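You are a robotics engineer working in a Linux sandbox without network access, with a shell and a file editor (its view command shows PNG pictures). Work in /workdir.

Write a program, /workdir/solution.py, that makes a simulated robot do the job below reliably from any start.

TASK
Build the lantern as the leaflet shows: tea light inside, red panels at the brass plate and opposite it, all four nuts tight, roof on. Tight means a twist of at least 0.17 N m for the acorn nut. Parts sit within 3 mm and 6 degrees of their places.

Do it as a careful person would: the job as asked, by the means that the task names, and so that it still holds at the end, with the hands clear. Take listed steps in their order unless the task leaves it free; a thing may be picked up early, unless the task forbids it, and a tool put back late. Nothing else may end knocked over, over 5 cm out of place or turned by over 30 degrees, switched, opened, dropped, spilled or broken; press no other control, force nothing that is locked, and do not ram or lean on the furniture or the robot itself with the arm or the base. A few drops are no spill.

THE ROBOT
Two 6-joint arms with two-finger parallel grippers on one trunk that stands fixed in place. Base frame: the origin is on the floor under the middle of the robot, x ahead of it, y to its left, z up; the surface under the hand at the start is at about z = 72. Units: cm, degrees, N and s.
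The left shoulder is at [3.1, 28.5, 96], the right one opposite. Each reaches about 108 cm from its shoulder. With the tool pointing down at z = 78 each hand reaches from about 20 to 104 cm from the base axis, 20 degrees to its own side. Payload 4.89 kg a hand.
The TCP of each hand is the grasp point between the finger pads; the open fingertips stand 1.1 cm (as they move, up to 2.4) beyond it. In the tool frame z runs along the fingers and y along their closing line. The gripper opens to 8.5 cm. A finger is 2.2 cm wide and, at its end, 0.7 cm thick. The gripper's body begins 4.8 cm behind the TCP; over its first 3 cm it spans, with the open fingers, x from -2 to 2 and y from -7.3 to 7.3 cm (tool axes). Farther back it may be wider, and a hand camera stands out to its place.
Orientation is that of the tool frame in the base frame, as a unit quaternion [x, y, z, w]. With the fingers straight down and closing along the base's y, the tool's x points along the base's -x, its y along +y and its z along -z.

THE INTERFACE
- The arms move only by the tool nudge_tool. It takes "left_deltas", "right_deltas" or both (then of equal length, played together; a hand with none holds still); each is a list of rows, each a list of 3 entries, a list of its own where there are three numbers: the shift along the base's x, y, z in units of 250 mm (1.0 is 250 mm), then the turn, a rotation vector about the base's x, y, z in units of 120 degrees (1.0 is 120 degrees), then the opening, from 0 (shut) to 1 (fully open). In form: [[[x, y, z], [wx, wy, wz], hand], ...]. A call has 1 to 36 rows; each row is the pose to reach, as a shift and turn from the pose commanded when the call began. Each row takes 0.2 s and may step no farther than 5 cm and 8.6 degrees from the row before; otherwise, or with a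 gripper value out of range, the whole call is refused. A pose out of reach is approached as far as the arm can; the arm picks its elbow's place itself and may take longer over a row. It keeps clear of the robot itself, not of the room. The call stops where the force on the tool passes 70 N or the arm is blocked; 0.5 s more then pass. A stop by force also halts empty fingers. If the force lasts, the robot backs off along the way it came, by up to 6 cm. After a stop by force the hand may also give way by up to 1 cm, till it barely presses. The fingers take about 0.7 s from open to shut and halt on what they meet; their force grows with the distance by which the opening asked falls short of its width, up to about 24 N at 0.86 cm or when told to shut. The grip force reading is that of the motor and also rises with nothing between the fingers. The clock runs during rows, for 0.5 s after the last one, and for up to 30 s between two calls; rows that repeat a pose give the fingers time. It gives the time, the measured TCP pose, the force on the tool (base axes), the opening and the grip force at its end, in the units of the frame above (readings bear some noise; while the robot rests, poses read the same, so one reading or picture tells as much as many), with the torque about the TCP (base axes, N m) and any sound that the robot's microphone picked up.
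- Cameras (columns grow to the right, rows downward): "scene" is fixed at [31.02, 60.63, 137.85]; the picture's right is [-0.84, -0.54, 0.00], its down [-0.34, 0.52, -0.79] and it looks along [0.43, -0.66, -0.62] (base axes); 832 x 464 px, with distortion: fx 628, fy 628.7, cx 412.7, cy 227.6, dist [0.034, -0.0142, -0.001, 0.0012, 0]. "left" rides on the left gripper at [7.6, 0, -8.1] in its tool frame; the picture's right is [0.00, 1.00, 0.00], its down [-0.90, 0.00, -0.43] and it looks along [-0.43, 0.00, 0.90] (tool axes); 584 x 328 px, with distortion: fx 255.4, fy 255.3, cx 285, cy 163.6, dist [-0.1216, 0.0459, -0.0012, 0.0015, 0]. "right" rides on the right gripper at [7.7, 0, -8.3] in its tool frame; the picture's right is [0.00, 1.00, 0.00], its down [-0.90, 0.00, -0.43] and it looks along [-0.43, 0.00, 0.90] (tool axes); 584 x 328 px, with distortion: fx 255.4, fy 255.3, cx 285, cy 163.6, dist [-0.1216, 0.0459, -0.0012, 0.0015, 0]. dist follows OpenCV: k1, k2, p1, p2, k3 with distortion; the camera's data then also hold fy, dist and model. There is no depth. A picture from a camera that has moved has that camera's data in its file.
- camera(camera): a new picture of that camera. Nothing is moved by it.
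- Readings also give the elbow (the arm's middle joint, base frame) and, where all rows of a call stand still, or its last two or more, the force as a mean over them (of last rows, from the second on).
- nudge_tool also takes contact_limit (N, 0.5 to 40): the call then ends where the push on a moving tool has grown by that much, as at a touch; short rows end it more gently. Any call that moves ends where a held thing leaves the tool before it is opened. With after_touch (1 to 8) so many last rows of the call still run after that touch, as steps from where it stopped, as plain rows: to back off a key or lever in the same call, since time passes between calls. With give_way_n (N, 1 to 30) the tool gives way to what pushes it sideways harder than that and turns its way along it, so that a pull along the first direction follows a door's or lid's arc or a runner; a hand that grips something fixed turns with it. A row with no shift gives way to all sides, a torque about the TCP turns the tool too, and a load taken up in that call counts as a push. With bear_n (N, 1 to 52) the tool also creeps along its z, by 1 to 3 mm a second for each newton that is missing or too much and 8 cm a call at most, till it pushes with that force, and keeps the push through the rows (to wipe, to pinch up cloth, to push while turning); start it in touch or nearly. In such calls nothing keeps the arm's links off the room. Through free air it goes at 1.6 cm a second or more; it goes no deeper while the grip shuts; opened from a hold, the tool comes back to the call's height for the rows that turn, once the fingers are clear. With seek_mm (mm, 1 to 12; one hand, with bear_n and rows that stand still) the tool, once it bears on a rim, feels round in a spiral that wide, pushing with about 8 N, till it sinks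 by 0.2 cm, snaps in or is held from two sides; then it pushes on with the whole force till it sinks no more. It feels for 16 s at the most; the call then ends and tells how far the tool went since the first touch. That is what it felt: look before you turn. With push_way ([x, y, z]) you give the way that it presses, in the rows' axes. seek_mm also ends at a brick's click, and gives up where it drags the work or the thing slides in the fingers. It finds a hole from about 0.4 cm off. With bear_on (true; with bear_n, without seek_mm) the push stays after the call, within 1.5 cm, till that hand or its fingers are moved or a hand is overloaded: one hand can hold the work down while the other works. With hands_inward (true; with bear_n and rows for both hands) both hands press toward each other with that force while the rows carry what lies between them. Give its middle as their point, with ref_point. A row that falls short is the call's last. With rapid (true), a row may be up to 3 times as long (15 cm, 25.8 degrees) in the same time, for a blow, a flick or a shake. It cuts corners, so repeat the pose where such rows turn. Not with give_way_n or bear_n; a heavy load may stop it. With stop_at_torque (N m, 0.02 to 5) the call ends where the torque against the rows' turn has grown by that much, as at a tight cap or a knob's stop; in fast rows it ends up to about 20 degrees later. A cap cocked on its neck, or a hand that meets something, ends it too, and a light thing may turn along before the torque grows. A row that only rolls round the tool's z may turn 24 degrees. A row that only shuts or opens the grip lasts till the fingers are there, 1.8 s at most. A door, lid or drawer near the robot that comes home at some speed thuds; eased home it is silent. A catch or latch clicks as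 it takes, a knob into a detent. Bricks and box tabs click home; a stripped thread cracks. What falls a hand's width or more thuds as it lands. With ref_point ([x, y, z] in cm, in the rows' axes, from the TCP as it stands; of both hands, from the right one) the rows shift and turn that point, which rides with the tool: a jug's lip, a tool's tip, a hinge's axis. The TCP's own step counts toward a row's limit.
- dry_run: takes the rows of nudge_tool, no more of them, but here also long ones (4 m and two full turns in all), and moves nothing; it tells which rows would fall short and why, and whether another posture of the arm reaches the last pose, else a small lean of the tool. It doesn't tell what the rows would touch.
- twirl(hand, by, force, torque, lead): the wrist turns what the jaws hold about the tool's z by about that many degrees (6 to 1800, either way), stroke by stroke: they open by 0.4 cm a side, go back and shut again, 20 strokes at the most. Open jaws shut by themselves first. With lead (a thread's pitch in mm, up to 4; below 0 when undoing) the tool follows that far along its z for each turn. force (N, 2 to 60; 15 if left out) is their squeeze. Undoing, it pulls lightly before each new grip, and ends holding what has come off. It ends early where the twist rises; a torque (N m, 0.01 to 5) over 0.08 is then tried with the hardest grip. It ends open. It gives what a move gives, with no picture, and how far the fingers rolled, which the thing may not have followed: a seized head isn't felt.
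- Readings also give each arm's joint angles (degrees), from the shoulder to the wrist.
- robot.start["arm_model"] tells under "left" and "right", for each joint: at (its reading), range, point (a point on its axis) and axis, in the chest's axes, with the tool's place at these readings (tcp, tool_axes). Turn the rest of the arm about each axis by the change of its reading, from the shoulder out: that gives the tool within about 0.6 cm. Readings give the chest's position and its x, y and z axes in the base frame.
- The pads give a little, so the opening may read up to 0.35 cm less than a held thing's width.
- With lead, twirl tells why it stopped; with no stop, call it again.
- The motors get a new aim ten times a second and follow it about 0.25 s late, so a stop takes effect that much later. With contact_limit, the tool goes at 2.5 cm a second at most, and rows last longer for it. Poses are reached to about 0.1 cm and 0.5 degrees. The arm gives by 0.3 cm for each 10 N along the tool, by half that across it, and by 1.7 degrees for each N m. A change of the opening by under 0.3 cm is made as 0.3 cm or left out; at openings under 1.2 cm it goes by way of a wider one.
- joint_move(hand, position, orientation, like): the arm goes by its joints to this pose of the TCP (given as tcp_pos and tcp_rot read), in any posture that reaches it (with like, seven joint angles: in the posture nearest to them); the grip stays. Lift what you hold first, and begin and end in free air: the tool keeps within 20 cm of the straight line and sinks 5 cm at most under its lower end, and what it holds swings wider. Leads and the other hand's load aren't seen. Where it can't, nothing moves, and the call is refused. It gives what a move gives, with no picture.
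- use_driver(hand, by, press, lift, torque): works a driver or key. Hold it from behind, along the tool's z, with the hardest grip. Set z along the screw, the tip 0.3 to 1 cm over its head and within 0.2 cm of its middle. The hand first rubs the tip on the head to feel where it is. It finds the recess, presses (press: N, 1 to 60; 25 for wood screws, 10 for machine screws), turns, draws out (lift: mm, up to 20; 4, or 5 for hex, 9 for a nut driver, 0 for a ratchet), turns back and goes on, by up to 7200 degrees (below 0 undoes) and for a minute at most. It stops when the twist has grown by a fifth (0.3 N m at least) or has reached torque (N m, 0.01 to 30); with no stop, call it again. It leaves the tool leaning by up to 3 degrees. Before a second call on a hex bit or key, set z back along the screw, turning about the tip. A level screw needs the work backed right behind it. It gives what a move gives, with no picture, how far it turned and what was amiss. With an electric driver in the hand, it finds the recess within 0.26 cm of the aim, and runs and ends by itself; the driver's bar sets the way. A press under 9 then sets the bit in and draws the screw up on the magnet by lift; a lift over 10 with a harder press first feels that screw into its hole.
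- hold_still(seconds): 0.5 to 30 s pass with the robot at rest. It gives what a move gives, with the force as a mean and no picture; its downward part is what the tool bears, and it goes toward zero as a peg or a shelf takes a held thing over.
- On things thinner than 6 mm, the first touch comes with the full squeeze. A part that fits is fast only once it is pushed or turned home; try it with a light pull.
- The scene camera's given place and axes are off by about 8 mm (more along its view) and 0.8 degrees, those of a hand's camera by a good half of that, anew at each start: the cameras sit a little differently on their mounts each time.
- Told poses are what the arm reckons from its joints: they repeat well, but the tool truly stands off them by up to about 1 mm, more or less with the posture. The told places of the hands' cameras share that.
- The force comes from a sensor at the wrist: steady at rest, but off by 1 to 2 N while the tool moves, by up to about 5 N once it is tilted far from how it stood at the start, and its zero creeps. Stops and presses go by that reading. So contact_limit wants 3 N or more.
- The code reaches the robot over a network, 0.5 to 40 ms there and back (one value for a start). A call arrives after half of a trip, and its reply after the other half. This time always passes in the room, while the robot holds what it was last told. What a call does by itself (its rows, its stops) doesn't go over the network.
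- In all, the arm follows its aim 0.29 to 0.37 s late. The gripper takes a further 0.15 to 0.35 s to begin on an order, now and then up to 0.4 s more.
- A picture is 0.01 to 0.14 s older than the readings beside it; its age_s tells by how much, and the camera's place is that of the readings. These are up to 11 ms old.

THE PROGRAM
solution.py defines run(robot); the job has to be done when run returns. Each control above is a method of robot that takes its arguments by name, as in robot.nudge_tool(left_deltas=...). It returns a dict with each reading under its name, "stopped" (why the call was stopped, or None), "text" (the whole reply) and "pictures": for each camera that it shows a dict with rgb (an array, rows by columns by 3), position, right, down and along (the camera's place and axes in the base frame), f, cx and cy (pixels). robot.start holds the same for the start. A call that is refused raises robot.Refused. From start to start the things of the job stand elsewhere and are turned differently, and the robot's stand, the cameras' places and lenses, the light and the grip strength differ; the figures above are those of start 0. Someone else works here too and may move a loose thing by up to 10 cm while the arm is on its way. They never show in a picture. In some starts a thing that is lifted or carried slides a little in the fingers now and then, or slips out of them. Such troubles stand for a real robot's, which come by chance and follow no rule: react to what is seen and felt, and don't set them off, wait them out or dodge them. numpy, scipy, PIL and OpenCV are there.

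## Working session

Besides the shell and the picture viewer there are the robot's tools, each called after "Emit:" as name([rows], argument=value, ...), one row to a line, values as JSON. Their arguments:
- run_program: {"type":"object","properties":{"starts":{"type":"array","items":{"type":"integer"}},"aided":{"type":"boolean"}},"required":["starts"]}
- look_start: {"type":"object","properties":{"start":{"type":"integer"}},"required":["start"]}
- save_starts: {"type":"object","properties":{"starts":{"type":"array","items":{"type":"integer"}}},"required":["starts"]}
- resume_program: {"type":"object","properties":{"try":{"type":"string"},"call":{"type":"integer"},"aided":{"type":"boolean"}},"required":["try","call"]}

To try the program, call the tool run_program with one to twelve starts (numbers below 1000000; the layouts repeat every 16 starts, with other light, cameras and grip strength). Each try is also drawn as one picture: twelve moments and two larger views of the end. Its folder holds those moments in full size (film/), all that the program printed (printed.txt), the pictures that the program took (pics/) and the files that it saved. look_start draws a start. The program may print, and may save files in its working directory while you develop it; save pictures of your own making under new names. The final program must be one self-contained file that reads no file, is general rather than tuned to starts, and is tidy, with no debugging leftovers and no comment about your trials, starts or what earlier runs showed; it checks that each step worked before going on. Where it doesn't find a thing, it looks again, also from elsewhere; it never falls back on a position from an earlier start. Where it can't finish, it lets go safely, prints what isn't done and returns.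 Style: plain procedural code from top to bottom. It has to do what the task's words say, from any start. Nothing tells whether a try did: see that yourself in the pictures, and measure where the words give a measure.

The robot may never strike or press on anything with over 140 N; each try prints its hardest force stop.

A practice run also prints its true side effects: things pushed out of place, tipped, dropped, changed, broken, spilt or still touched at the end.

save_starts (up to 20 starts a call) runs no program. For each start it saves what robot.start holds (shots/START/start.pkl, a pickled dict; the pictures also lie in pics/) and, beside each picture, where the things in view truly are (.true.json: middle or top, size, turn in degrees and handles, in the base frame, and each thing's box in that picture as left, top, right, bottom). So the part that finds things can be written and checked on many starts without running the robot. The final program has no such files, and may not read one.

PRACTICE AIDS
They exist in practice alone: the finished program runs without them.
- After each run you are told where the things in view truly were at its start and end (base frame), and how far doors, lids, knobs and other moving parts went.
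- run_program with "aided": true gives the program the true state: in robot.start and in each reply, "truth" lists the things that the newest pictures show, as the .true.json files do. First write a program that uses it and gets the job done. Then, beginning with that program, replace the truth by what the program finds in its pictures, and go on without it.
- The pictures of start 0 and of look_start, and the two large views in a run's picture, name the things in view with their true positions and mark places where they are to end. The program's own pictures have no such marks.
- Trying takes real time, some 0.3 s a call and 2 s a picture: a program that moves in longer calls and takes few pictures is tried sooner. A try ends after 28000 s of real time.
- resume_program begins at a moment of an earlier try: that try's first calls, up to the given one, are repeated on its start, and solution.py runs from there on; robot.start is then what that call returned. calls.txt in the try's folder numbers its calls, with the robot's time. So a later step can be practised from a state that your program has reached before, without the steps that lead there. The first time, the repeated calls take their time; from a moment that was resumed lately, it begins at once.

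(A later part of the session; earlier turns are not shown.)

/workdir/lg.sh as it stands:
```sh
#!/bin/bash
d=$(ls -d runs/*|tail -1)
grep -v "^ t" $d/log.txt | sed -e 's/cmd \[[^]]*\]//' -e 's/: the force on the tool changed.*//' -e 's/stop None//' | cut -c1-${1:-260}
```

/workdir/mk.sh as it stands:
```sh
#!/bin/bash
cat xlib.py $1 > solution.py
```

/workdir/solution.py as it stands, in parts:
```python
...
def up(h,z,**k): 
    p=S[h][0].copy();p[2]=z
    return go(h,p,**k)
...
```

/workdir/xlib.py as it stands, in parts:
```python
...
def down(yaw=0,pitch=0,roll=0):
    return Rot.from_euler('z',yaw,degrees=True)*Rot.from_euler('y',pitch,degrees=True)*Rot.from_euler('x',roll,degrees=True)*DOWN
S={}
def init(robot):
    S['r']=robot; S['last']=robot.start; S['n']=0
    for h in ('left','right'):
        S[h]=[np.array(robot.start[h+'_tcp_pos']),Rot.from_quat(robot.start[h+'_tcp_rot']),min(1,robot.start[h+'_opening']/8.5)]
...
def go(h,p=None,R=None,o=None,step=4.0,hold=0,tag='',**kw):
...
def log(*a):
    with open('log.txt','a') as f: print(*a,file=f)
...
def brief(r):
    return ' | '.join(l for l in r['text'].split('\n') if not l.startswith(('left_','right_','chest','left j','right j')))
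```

View /workdir/v/a.png

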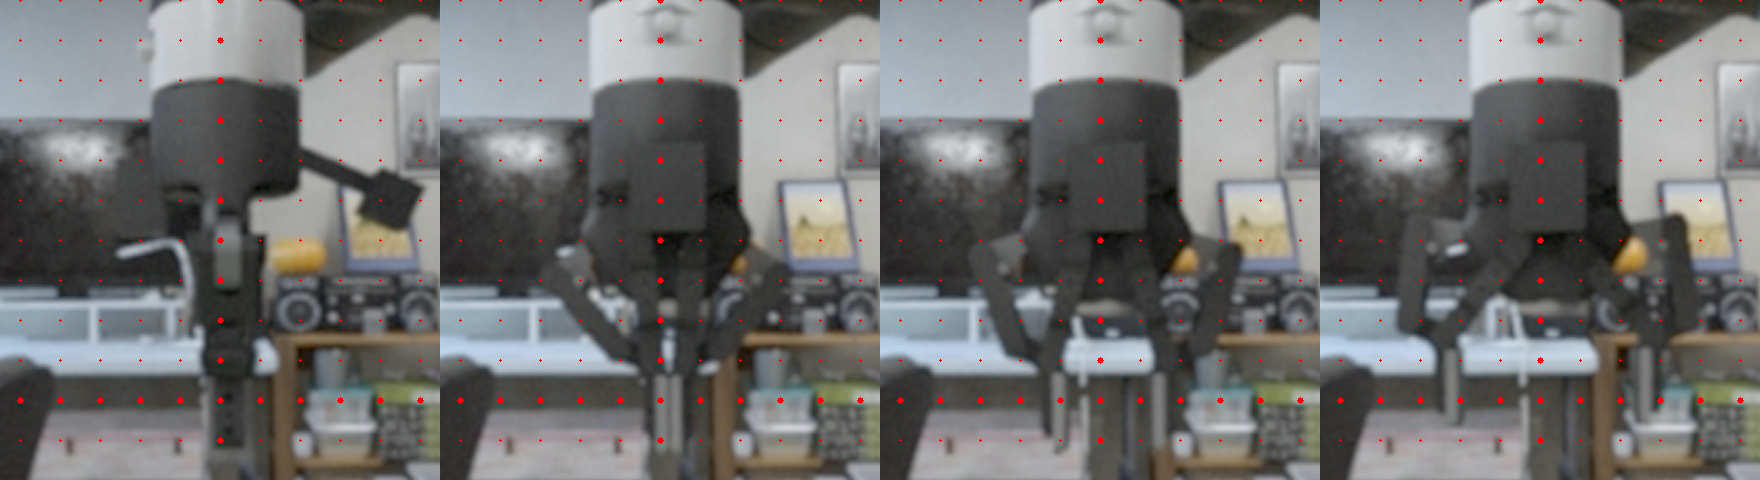

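```bash
cd /workdir
cat > e11.py <<'E'
def nutyaw(h,T):
    r=S['r'].camera(camera=h)
    return [(t['yaw']) for t in r['truth'] if 'nut' in t['name'] and np.linalg.norm(np.array(t['centre'][:2])-T[:2])<1]
def run(robot):
    robot.start=robot.hold_still(seconds=0.5)
    init(robot); h='right'; T=np.array([66.13,-3.0,0])
    go(h,T+[0,0,89],down(0),4)
    for z,pit in ((87.7,0),(87.4,0),(87.1,0),(87.2,15)):
        go(h,T+[0,0,z+.5],down(40,0),4)
        P=lambda y:T+[0,0,z-2.4+0.7]-1.7*down(y,-pit).apply([0,0,1])
        go(h,P(40),down(40,-pit)); r=go(h,o=0,hold=2)
        # loosen first
        go(h,P(80),down(80,-pit)); r=go(h,hold=3); log('z',z,pit,'zero',r[h+'_ft_torque'][2],nutyaw(h,T))
        out=[]
        for y in range(65,-50,-15):
            r=go(h,P(y),down(y,-pit),hold=3); out.append((y,r[h+'_ft_torque'][2],nutyaw(h,T)[0]))
        log(out); go(h,o=4)
    go(h,T+[0,0,87.2],down(0),4)
    for k in range(4):
        r=robot.twirl(hand=h,by=180,torque=0.8,force=60); log(brief(r),nutyaw(h,T),r[h+'_tcp_pos'])
E
./mk.sh e11.py
```

```text
(no output)
```

Emit:
resume_program(try="runs/012_start27", call=73, aided=true)

```text
start 27: the program ran to its end; ended at 480 s after 103 calls; force stops 0; side effects: none; picture: runs/013_start27/film.png
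truly, at the start (base frame, cm): electric tea light middle [62.2, -15.6, 74.7], turned -99.0 degrees; grooved post middle [64.0, 16.8, 77.7], turned -90.0 degrees; grooved post middle [70.0, 16.8, 77.7], turned -90.0 degrees; grooved post middle [76.0, 16.8, 77.7], turned -90.0 degrees; grooved post middle [82.0, 16.8, 77.7], turned -90.0 degrees; star panel middle [64.0, 28.3, 77.3], turned -90.0 degrees; star panel middle [76.0, 28.3, 77.3], turned -90.0 degrees; tree panel middle [70.0, 28.3, 77.3], turned -90.0 degrees; tree panel middle [82.0, 28.3, 77.3], turned -90.0 degrees; top frame middle [78.0, -25.2, 74.5], turned -90.0 degrees; lantern roof middle [50.6, -29.6, 74.5], turned -118.0 degrees; acorn nut middle [64.0, -10.7, 74.1], turned -90.0 degrees; acorn nut middle [69.0, -11.1, 74.1], turned -100.0 degrees; acorn nut middle [74.7, -8.3, 74.1], turned -63.0 degrees; acorn nut middle [82.0, -10.7, 74.1], turned -90.0 degrees; napkin middle [65.4, 50.5, 73.9], its own corners [[57.6, 59.6, 72.5], [58.2, 43.2, 72.5], [72.9, 42.0, 73.6], [72.2, 56.5, 72.5]], 35% lying open
truly, at the end (base frame, cm): electric tea light middle [62.2, -15.6, 74.7], turned -99.0 degrees; grooved post middle [66.4, 6.7, 78.9], turned -91.0 degrees; grooved post middle [66.1, -2.9, 78.9], turned -91.0 degrees; grooved post middle [75.9, 6.5, 78.9], turned -91.0 degrees; grooved post middle [75.7, -3.1, 78.9], turned -91.0 degrees; star panel middle [64.0, 28.3, 77.3], turned -90.0 degrees; star panel middle [76.0, 28.3, 77.3], turned -90.0 degrees; tree panel middle [70.0, 28.3, 77.3], turned -90.0 degrees; tree panel middle [82.0, 28.3, 77.3], turned -90.0 degrees; top frame middle [71.0, 1.8, 84.1], turned -91.0 degrees; lantern roof middle [50.6, -29.6, 74.5], turned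 -118.0 degrees; acorn nut middle [66.1, -2.9, 85.7], turned -122.0 degrees; acorn nut middle [69.0, -11.1, 74.1], turned -100.0 degrees; acorn nut middle [74.7, -8.3, 74.1], turned -63.0 degrees; acorn nut middle [82.0, -10.7, 74.1], turned -90.0 degrees; lantern base middle [71.0, 1.8, 79.0], turned -91.0 degrees
```

```bash
cd /workdir; ./lg.sh 300
```

```text
z 87.7 0 zero -0.02 [-54.0]
[(65, 0.04, -68.0), (50, 0.05, -84.0), (35, 0.09, -98.0), (20, 0.21, -111.0), (5, 0.16, -117.0), (-10, 0.1, -118.0), (-25, 0.16, -118.0), (-40, 0.09, -118.0)]
z 87.4 0 zero -0.04 [-117.0]
[(65, 0.12, -117.0), (50, 0.02, -117.0), (35, 0.16, -118.0), (20, 0.14, -118.0), (5, 0.08, -118.0), (-10, 0.11, -119.0), (-25, 0.14, -119.0), (-40, 0.0, -119.0)]
z 87.1 0 zero -0.04 [-117.0]
[(65, 0.1, -119.0), (50, 0.0, -119.0), (35, 0.13, -119.0), (20, 0.07, -119.0), (5, 0.05, -119.0), (-10, 0.11, -119.0), (-25, 0.14, -119.0), (-40, 0.01, -119.0)]
z 87.2 15 zero -0.12 [-118.0]
[(65, 0.09, -119.0), (50, -0.02, -119.0), (35, 0.12, -119.0), (20, 0.14, -119.0), (5, 0.03, -120.0), (-10, 0.06, -120.0), (-25, 0.1, -120.0), (-40, 0.0, -120.0)]
time_s: 421.3 | fingers rolled: 180.0 | strokes: 3 [-120.0] [66.06, -2.98, 87.16]
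time_s: 440.9 | fingers rolled: 180.0 | strokes: 3 [-121.0] [66.07, -2.97, 87.11]
time_s: 460.7 | fingers rolled: 180.0 | strokes: 3 [-121.0] [66.03, -2.97, 87.09]
time_s: 480.5 | fingers rolled: 180.0 | strokes: 3 [-122.0] [66.05, -2.97, 87.08]
```

```bash
cd /workdir; cat > e12.py <<'E'
def nutyaw(h,T):
    r=S['r'].camera(camera=h)
    return [(t['yaw']) for t in r['truth'] if 'nut' in t['name'] and np.linalg.norm(np.array(t['centre'][:2])-T[:2])<1]
def run(robot):
    robot.start=robot.hold_still(seconds=0.5)
    init(robot); h='right'; T=np.array(robot.start[h+'_tcp_pos'])*[1,1,0]
    T=np.array([66.13,-3.0,0]) if abs(T[2]+T[0]-66.1)<1 and robot.start['time_s']<400 else np.array([66.13,-13.0,0])
    go(h,T+[0,0,92],down(0),4)
    go(h,T+[0,0,87.2],down(30,0),4)
    out=[]
    for y in (30,0,-30,30):
        r=go(h,R=down(y),hold=4); out.append(r[h+'_ft_torque'][2])
    log('free',out,[k for k in r if 'mean' in k])
    r=go(h,o=0,hold=2)
    go(h,R=down(70)); 
    out=[]
    for y in range(70,-50,-3):
        r=go(h,R=down(y),hold=3); out.append('%d:%d:%d'%(y,nutyaw(h,T)[0],100*r[h+'_ft_torque'][2]))
    log(' '.join(out)); go(h,o=4)
E
./mk.sh e12.py
```

```text
(no output)
```

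Emit:
resume_program(try="runs/012_start27", call=73, aided=true)

```text
start 27: the program ran to its end; ended at 379 s after 90 calls; force stops 0; side effects: none; picture: runs/014_start27/film.png
truly, at the start (base frame, cm): electric tea light middle [62.2, -15.6, 74.7], turned -99.0 degrees; grooved post middle [64.0, 16.8, 77.7], turned -90.0 degrees; grooved post middle [70.0, 16.8, 77.7], turned -90.0 degrees; grooved post middle [76.0, 16.8, 77.7], turned -90.0 degrees; grooved post middle [82.0, 16.8, 77.7], turned -90.0 degrees; star panel middle [64.0, 28.3, 77.3], turned -90.0 degrees; star panel middle [76.0, 28.3, 77.3], turned -90.0 degrees; tree panel middle [70.0, 28.3, 77.3], turned -90.0 degrees; tree panel middle [82.0, 28.3, 77.3], turned -90.0 degrees; top frame middle [78.0, -25.2, 74.5], turned -90.0 degrees; lantern roof middle [50.6, -29.6, 74.5], turned -118.0 degrees; acorn nut middle [64.0, -10.7, 74.1], turned -90.0 degrees; acorn nut middle [69.0, -11.1, 74.1], turned -100.0 degrees; acorn nut middle [74.7, -8.3, 74.1], turned -63.0 degrees; acorn nut middle [82.0, -10.7, 74.1], turned -90.0 degrees; napkin middle [65.4, 50.5, 73.9], its own corners [[57.6, 59.6, 72.5], [58.2, 43.2, 72.5], [72.9, 42.0, 73.6], [72.2, 56.5, 72.5]], 35% lying open
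truly, at the end (base frame, cm): electric tea light middle [62.2, -15.6, 74.7], turned -99.0 degrees; grooved post middle [66.4, 6.7, 78.9], turned -91.0 degrees; grooved post middle [66.1, -2.9, 78.9], turned -91.0 degrees; grooved post middle [75.9, 6.5, 78.9], turned -91.0 degrees; grooved post middle [75.7, -3.1, 78.9], turned -91.0 degrees; star panel middle [64.0, 28.3, 77.3], turned -90.0 degrees; star panel middle [76.0, 28.3, 77.3], turned -90.0 degrees; tree panel middle [70.0, 28.3, 77.3], turned -90.0 degrees; tree panel middle [82.0, 28.3, 77.3], turned -90.0 degrees; top frame middle [71.0, 1.8, 84.1], turned -91.0 degrees; lantern roof middle [50.6, -29.6, 74.5], turned -118.0 degrees; acorn nut middle [66.1, -2.9, 85.7], turned -113.0 degrees; acorn nut middle [69.0, -11.1, 74.1], turned -100.0 degrees; lantern base middle [71.0, 1.8, 79.0], turned -91.0 degrees; lantern board middle [73.0, 1.8, 73.3], turned -90.0 degrees; napkin middle [65.4, 50.5, 73.9], its own corners [[57.6, 59.6, 72.5], [58.2, 43.2, 72.5], [72.9, 42.0, 73.6], [72.2, 56.5, 72.5]], 35% lying open
```

```bash
cd /workdir; ./lg.sh 900
```

```text
free [0.0, 0.01, 0.01, 0.01] ['left_mean force', 'right_mean force']
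70:-54:-1 67:-56:3 64:-59:3 61:-62:2 58:-65:2 55:-68:4 52:-72:2 49:-74:5 46:-77:5 43:-80:4 40:-83:4 37:-86:5 34:-89:5 31:-90:5 28:-91:5 25:-91:4 22:-93:6 19:-96:6 16:-98:7 13:-100:9 10:-100:9 7:-101:7 4:-103:11 1:-105:12 -2:-107:15 -5:-109:22 -8:-110:16 -11:-110:14 -14:-111:14 -17:-111:12 -20:-111:11 -23:-111:11 -26:-112:10 -29:-112:6 -32:-112:3 -35:-112:2 -38:-112:8 -41:-112:10 -44:-112:17 -47:-113:20
```

Emit:
resume_program(try="runs/008_start2", call=177, aided=true)

```text
start 2: the program ran to its end; ended at 675 s after 90 calls; force stops 0; side effects: none; picture: runs/015_start2/film.png
truly, at the start (base frame, cm): electric tea light middle [64.5, -27.7, 74.7], turned -90.0 degrees; grooved post middle [64.0, 6.8, 77.7], turned -90.0 degrees; grooved post middle [70.0, 6.8, 77.7], turned -90.0 degrees; grooved post middle [76.0, 6.8, 77.7], turned -90.0 degrees; grooved post middle [82.0, 6.8, 77.7], turned -90.0 degrees; star panel middle [64.0, 18.3, 77.3], turned -90.0 degrees; star panel middle [76.0, 18.3, 77.3], turned -90.0 degrees; tree panel middle [70.0, 18.3, 77.3], turned -90.0 degrees; tree panel middle [82.0, 18.3, 77.3], turned -90.0 degrees; top frame middle [78.0, -35.2, 74.5], turned -90.0 degrees; lantern roof middle [63.0, -36.1, 75.4], turned -143.0 degrees; acorn nut middle [59.3, -21.8, 74.1], turned 135.0 degrees; acorn nut middle [73.2, -26.2, 74.1], turned 3.0 degrees; acorn nut middle [75.5, -18.3, 74.1], turned 158.0 degrees; acorn nut middle [80.8, -19.1, 74.1], turned -155.0 degrees; lantern base middle [71.0, -8.2, 79.0], turned -90.0 degrees
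truly, at the end (base frame, cm): grooved post middle [66.3, -3.3, 78.9], turned -91.0 degrees; grooved post middle [66.1, -12.9, 78.9], turned -91.0 degrees; grooved post middle [75.9, -3.5, 78.9], turned -92.0 degrees; grooved post middle [75.7, -13.1, 78.9], turned -91.0 degrees; star panel middle [75.9, -8.4, 79.1], turned -91.0 degrees; star panel middle [66.3, -8.1, 79.1], turned -91.0 degrees; tree panel middle [71.0, -13.1, 79.1], turned 179.0 degrees; tree panel middle [71.2, -3.3, 79.1], turned 179.0 degrees; top frame middle [71.0, -8.2, 84.1], turned -91.0 degrees; lantern roof middle [63.0, -36.1, 75.4], turned -143.0 degrees; acorn nut middle [66.3, -3.3, 85.7], turned 23.0 degrees; acorn nut middle [66.1, -12.9, 85.7], turned -117.0 degrees; acorn nut middle [80.8, -19.1, 74.1], turned -155.0 degrees; lantern base middle [71.0, -8.2, 79.0], turned -91.0 degrees; lantern board middle [73.0, -8.2, 73.3], turned -90.0 degrees; napkin middle [65.4, 40.5, 73.9], its own corners [[57.6, 49.6, 72.5], [58.2, 33.2, 72.5], [72.9, 32.0, 73.6], [72.2, 46.5, 72.5]], 35% lying open
```

```bash
cd /workdir; ./lg.sh 900
```

```text
free [0.0, 0.01, 0.02, 0.01] ['left_mean force', 'right_mean force']
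70:-34:1 67:-37:3 64:-40:2 61:-43:5 58:-46:3 55:-49:2 52:-52:3 49:-55:2 46:-58:2 43:-61:3 40:-64:3 37:-67:3 34:-70:3 31:-73:4 28:-76:4 25:-79:3 22:-82:5 19:-85:5 16:-88:6 13:-91:7 10:-94:7 7:-97:9 4:-100:12 1:-103:14 -2:-105:16 -5:-109:20 -8:-111:24 -11:-114:27 -14:-114:26 -17:-115:28 -20:-116:23 -23:-116:20 -26:-116:21 -29:-116:15 -32:-116:15 -35:-117:9 -38:-117:8 -41:-117:6 -44:-117:13 -47:-117:20
```

```bash
cd /workdir
mkdir -p src; cat > src/a_head.py <<'E'
"""Builds the star and tree lantern.

Units are cm, degrees, N and N m. A pose is a 4x4 matrix in the robot's base frame. A part's own frame has
its origin in the middle of its foot and z pointing up. A box is a row of its centre, axes and half sizes.
"""
import itertools

import cv2
import numpy as np
from numpy.linalg import inv, norm
from scipy.spatial.transform import Rotation

HANDS = ("left", "right")
X, Y, Z = np.eye(3)

# What is known so far: the robot, its last reply, the openings asked for, the cameras' mounts and the things.
STATE = {}


# ---------------------------------------------------------------------------------------------- geometry

def pose(place=(0, 0, 0), turn=(0, 0, 0)):
    matrix = np.eye(4)
    matrix[:3, :3] = cv2.Rodrigues(np.radians(np.asarray(turn, float)))[0]
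    matrix[:3, 3] = place
    return matrix


def spin(degrees):
    return pose(turn=degrees * Z)


def shifted(at, by):
    return pose(by) @ at


def placed(at, place):
    return shifted(at, place - at[:3, 3])


def apply(at, points):
    return np.asarray(points, float) @ at[:3, :3].T + at[:3, 3]


def turn_of(at):
    return Rotation.from_matrix(at[:3, :3]).as_rotvec(degrees=True)


def angle(a, b):
    return np.degrees(np.arctan2(norm(np.cross(a, b)), np.dot(a, b)))


def tilt_of(at):
    return angle(at[:3, 2], Z)


def yaw_of(at):
    return np.degrees(np.arctan2(at[1, 0] - at[0, 1], at[0, 0] + at[1, 1]))


def distance(a, b):
    return norm(a[:3, 3] - b[:3, 3])


def box(x, y, z):
    """The box that spans the given ranges."""
    spans = np.array([x, y, z], float)
    return np.concatenate([spans.mean(1), np.eye(3).ravel(), np.abs(spans[:, 1] - spans[:, 0]) / 2])[None]


def moved(at, boxes):
    axes = boxes[:, 3:12].reshape(-1, 3, 3) @ at[:3, :3].T
    return np.hstack([apply(at, boxes[:, :3]), axes.reshape(-1, 9), boxes[:, 12:]])


def gap(these, those):
    """The least distance between two sets of boxes, by separating axes; below 0 where they overlap."""
    apart = these[:, None, :3] - those[None, :, :3]
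    near = norm(apart, axis=2) - norm(these[:, None, 12:], axis=2) - norm(those[None, :, 12:], axis=2) < 3
    i, j = np.nonzero(near)
    if not len(i):
        return 3.0
    a, b = these[i, 3:12].reshape(-1, 3, 3), those[j, 3:12].reshape(-1, 3, 3)
    axes = np.concatenate([a, b, np.cross(a[:, :, None], b[:, None]).reshape(-1, 9, 3)], axis=1)
    lengths = norm(axes, axis=2)
    spread = (np.abs(axes @ a.transpose(0, 2, 1)) @ these[i, 12:, None]
              + np.abs(axes @ b.transpose(0, 2, 1)) @ those[j, 12:, None])
    gaps = (np.abs(axes @ apart[i, j][:, :, None]) - spread)[:, :, 0] / np.maximum(lengths, 1e-6)
    return min(3.0, np.where(lengths > 1e-3, gaps, -np.inf).max(axis=1).min())


def hidden(eye, points, boxes, slack=0.25):
    """Which points have a box between them and the eye."""
    rays = points - eye
    far = 1 - slack / norm(rays, axis=1)
    blocked = np.zeros(len(points), bool)
    for row in boxes:
        axes = row[3:12].reshape(3, 3)
        start, along = axes @ (eye - row[:3]), rays @ axes.T + 1e-12
        first, second = (-row[12:] - start) / along, (row[12:] - start) / along
        enter, leave = np.minimum(first, second).max(axis=1), np.maximum(first, second).min(axis=1)
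        blocked |= (enter < leave) & (leave > 0) & (enter < far)
    return blocked


E
cat > src/b_robot.py <<'E'
# --------------------------------------------------------------------------------------------- the robot

DOWN = pose(turn=180 * Y)
SHOULDERS = {"left": np.array([6.0, 42.0, 96.0]), "right": np.array([6.0, -42.0, 96.0])}
FULL_OPENING = 8.5


def tip_depth(opening):
    """How far the fingertips stand beyond the TCP."""
    return np.sqrt(5.6 ** 2 - (opening / 2 - 0.6) ** 2) - 3.2


def hand_boxes(opening):
    """The fingers, the gripper's body, the camera and the wrist, in the tool's frame."""
    tip, inner = tip_depth(opening), opening / 2
    boxes = [box((-1.9, 1.9), (-4.0, 4.0), (-10.3, -4.8)), box((-3.8, 3.8), (-3.8, 3.8), (-19, -10.2)),
             box((-5.6, -3.5), (-1.7, 1.7), (-12.4, -7.9)), box((3.7, 10.0), (-1.3, 1.3), (-12.6, -8.4)),
             box((-6, 6), (-6, 6), (-31, -19))]
    for side in (-1, 1):
        boxes += [box((-1.1, 1.1), (side * inner, side * (inner + 0.8)), (tip - 2.0, tip)),
                  box((-1.15, 1.15), (side * inner, side * (inner + 1.35)), (tip - 4.0, tip - 2.0)),
                  box((-1.4, 1.4), (side * inner, side * (inner + 2.9)), (tip - 5.6, tip - 4.0)),
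                  box((-1.9, 1.9), (side * 0.8 * inner, side * min(inner + 4.4, 7.2)), (-7.5, tip - 5.6)),
                  box((-1.0, 1.0), (side * 3, side * 7.2), (-9.5, -5.5))]
    return np.vstack(boxes)


def lean_and_yaw(tool):
    """A tool's orientation as a lean from pointing straight down (rotation vector) and a turn about that."""
    axis = np.cross(-Z, tool[:3, 2])
    lean = axis / max(norm(axis), 1e-9) * angle(-Z, tool[:3, 2])
    return lean, yaw_of(pose(turn=-lean) @ tool @ DOWN)


def tool_pose(place, yaw=0.0, lean=(0, 0, 0)):
    return pose(place, lean) @ spin(yaw) @ DOWN


def spare_reach(hand, tool):
    """How much farther the arm could stretch at this pose; below 0 if it can't take the pose."""
    lean, yaw = lean_and_yaw(tool)
    wrist = apply(tool, -24.2 * Z) - SHOULDERS[hand]
    radius = norm(wrist[:2])
    if radius < 28 or norm(lean) > 56 or abs(yaw) > 136:
        return -10.0
    heading = np.arctan2(wrist[1], wrist[0]) + np.arcsin(13.4 / radius) * (1 if hand == "left" else -1)
    ahead = np.array([np.cos(heading), np.sin(heading), 0])
    link = np.cross(np.cross(Z, ahead), -tool[:3, 2])
    link /= norm(link)
    if angle(link, -tool[:3, 0]) > 160:
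        return -10.0
    return 81.0 - np.hypot((wrist - 10 * link) @ ahead, (wrist - 10 * link)[2])


def reading(hand, name):
    return np.array(STATE["reply"][f"{hand}_{name}"], float)


def tool_of(hand):
    return pose(reading(hand, "tcp_pos"), Rotation.from_quat(reading(hand, "tcp_rot")).as_rotvec(degrees=True))


def between(start, goal, step):
    """Poses from start to goal; the wrist never winds through its stop."""
    (lean, yaw), (goal_lean, goal_yaw) = lean_and_yaw(start), lean_and_yaw(goal)
    count = int(max(distance(start, goal) / step, np.hypot(norm(goal_lean - lean), goal_yaw - yaw) / 7.5)) + 1
    return [tool_pose(start[:3, 3] + s * (goal[:3, 3] - start[:3, 3]), yaw + s * (goal_yaw - yaw),
                      lean + s * (goal_lean - lean)) for s in np.arange(1, count + 1) / count]


def follow(hand, path, opening=None, rest=0, **options):
    """Plays a list of tool poses. Returns why the arm stopped early, or None."""
    if opening is not None:
        STATE["opening"][hand] = min(opening, FULL_OPENING)
    path = list(path) + [path[-1]] * rest
    start = tool_of(hand)
    while path:
        count = next((i for i, at in enumerate(path[:36]) if norm(turn_of(at @ inv(start))) > 160), 36)
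        rows = [[list((at[:3, 3] - start[:3, 3]) / 25), list(turn_of(at @ inv(start)) / 120),
                 STATE["opening"][hand] / FULL_OPENING] for at in path[:count]]
        STATE["reply"] = STATE["robot"].nudge_tool(**{f"{hand}_deltas": rows}, **options)
        if STATE["reply"]["stopped"]:
            return STATE["reply"]["stopped"]
        start, path = path[:count][-1], path[count:]
    return None


def move(hand, *goals, step=4.0, **options):
    stations = [tool_of(hand), *goals]
    return follow(hand, [at for a, b in zip(stations, goals) for at in between(a, b, step)], **options)


def shift(hand, by, **options):
    return move(hand, shifted(tool_of(hand), by), **options)


def set_opening(hand, opening):
    follow(hand, [tool_of(hand)], opening)
    return float(reading(hand, "opening"))


E
cat > src/d_camera.py <<'E'
# ---------------------------------------------------------------------------------------------- pictures

def take_view(hand):
    """A picture of a hand's camera, with all that is needed to use it later."""
    picture = STATE["robot"].camera(camera=hand)["pictures"][hand]
    told = pose(picture["position"])
    told[:3, :3] = Rotation.from_matrix(np.array([picture[k] for k in ("right", "down", "along")]).T).as_matrix()
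    return {"hand": hand, "told": told, "tool": tool_of(hand), "opening": float(reading(hand, "opening")),
            "rgb": cv2.GaussianBlur(np.asarray(picture["rgb"], np.float32), (0, 0), 0.7),
            "focal": np.array([picture["f"], picture.get("fy", picture["f"])]),
            "middle": np.array([picture["cx"], picture["cy"]]),
            "dist": np.array(picture.get("dist", np.zeros(5)), float), "maps": {}}


def camera_of(view):
    return view["told"] @ STATE["mount_error"][view["hand"]]


def project(view, points):
    local = apply(inv(camera_of(view)), points)
    x, y = np.clip(local[:, :2] / np.maximum(local[:, 2:], 1e-3), -2, 2).T
    k1, k2, p1, p2, k3 = view["dist"]
    r2 = x * x + y * y
    gain = 1 + r2 * (k1 + r2 * (k2 + r2 * k3))
    return np.stack([x * gain + 2 * p1 * x * y + p2 * (r2 + 2 * x * x),
                     y * gain + p1 * (r2 + 2 * y * y) + 2 * p2 * x * y], axis=1) * view["focal"] + view["middle"]


def sample(image, pixels):
    """The image's values at an array of pixels (rows by columns by 2)."""
    return cv2.remap(image, pixels.astype(np.float32), None, cv2.INTER_LINEAR, borderMode=cv2.BORDER_REPLICATE)


def in_sight(view, points, blockers):
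    pixels = project(view, points)
    inside = ((pixels > 3) & (pixels < np.array(view["rgb"].shape[1::-1]) - 4)).all(axis=1)
    fingers = moved(view["tool"], hand_boxes(view["opening"])[5:]) + 0.06 * (np.arange(15) >= 12)
    return inside & ~hidden(camera_of(view)[:3, 3], points, np.vstack([blockers, fingers]))


E
cat > d1.py <<'E'
import pickle
def log(*a):
    with open('log.txt','a') as f: print(*a,file=f)
VIEWS=[]
MOUNT=pose((7.68,0,-8.33),-25.45*Y)@spin(90)
def rec(h,tag):
    r=STATE['robot'].camera(camera=h)
    VIEWS.append(dict(tag=tag,hand=h,pic=r['pictures'][h],truth=r['truth'],reply={k:v for k,v in STATE['reply'].items() if k not in('pictures','truth')}))
def eye(target,dist,yaw,lean):
    T=tool_pose((0,0,0),yaw,lean)
    return shifted(T,target-apply(T@MOUNT,dist*np.array([0,-0.17,0.985])))
def run(robot):
    STATE.update(robot=robot,reply=robot.start,opening={h:8.5 for h in HANDS})
    T=robot.start['truth']
    F=np.array([t for t in T if 'frame' in t['name']][0]['centre']); B=F-[7,-27,0]; B[2]=74.7
    park={'left':tool_pose((48,45,104)),'right':tool_pose((48,-45,104))}
    move('left',park['left'])
    for h in ('right','left'):
        sg=1 if h=='left' else -1
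        move(h,tool_pose((64,sg*12,108)),rest=1); rec(h,'first')
        for dx,dy in ((-26,22),(-3,22)):
            P=eye(B+[dx,sg*dy,0],38,0,(0,-10*(dx>-10),0))
            if spare_reach(h,P)>0: move(h,P,rest=1); rec(h,'over')
        c=[eye(B,27,y,(lx,ly,0)) for y in (-80,-40,0,40,80) for lx in (-20,0,20) for ly in (-35,-20,0,20)]
        c=[P for P in c if spare_reach(h,P)>0 and P[2,3]>89 and apply(P,[10,0,-8.5])[2]>90 and apply(P,[0,0,-20])[0]<B[0]+10]
        sel=[min(c,key=lambda P:norm(turn_of(P@DOWN)))]
        while len(sel)<7: sel.append(max(c,key=lambda P:min(norm(turn_of(P@inv(Q))) for Q in sel)))
        for P in sorted(sel,key=lambda P:lean_and_yaw(P)[1]):
            move(h,shifted(P,2*Z),P,rest=1); rec(h,'cal'); log(h,round(spare_reach(h,P),1),round(distance(P,tool_of(h)),2),STATE['reply'][h+'_joint angles'])
        things=[t for t in T if t['name'] in (('acorn nut','electric tea light','lantern roof','top frame') if h=='right' else ('grooved post','star panel','tree panel'))]
        if h=='left': things=things[0:8:3]+things[5:6]
        for t in things:
            p=np.array(t['centre'])
            for yaw,ly in ((-45,0),(45,0)):
                for ly in (0,-10,-20,-30):
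                    P=eye(p,26 if h=='right' else 22,yaw,(0,ly,0))
                    if spare_reach(h,P)>0 and P[2,3]>88.5:
                        move(h,P,rest=1); rec(h,t['name']); break
        move(h,shifted(tool_of(h),(-8,0,5)),park[h])
    pickle.dump(VIEWS,open('views.pkl','wb'))
E
cat src/a_head.py src/b_robot.py src/d_camera.py d1.py > solution.py; python3 - <<'E'
import sys; sys.path.insert(0,'/workdir')
from solution import *
print((tool_pose((0,0,0))@MOUNT).round(2))
print(spare_reach('left',tool_pose((75.67,-12.9,97.45))),spare_reach('left',tool_pose((97.7,35.6,78))),spare_reach('right',tool_pose((69.46,-36.66,101.74))),81-np.sqrt(42.5**2+39.2**2+2*42.5*39.2*np.cos(np.radians(85.1))))
E
```

```text
[[-0.    0.9   0.43 -7.68]
 [ 1.    0.    0.    0.  ]
 [-0.    0.43 -0.9   8.33]
 [ 0.    0.    0.    1.  ]]
-0.8084081911901819 -0.17824403039489312 20.772433424534363 20.7712760562395
```

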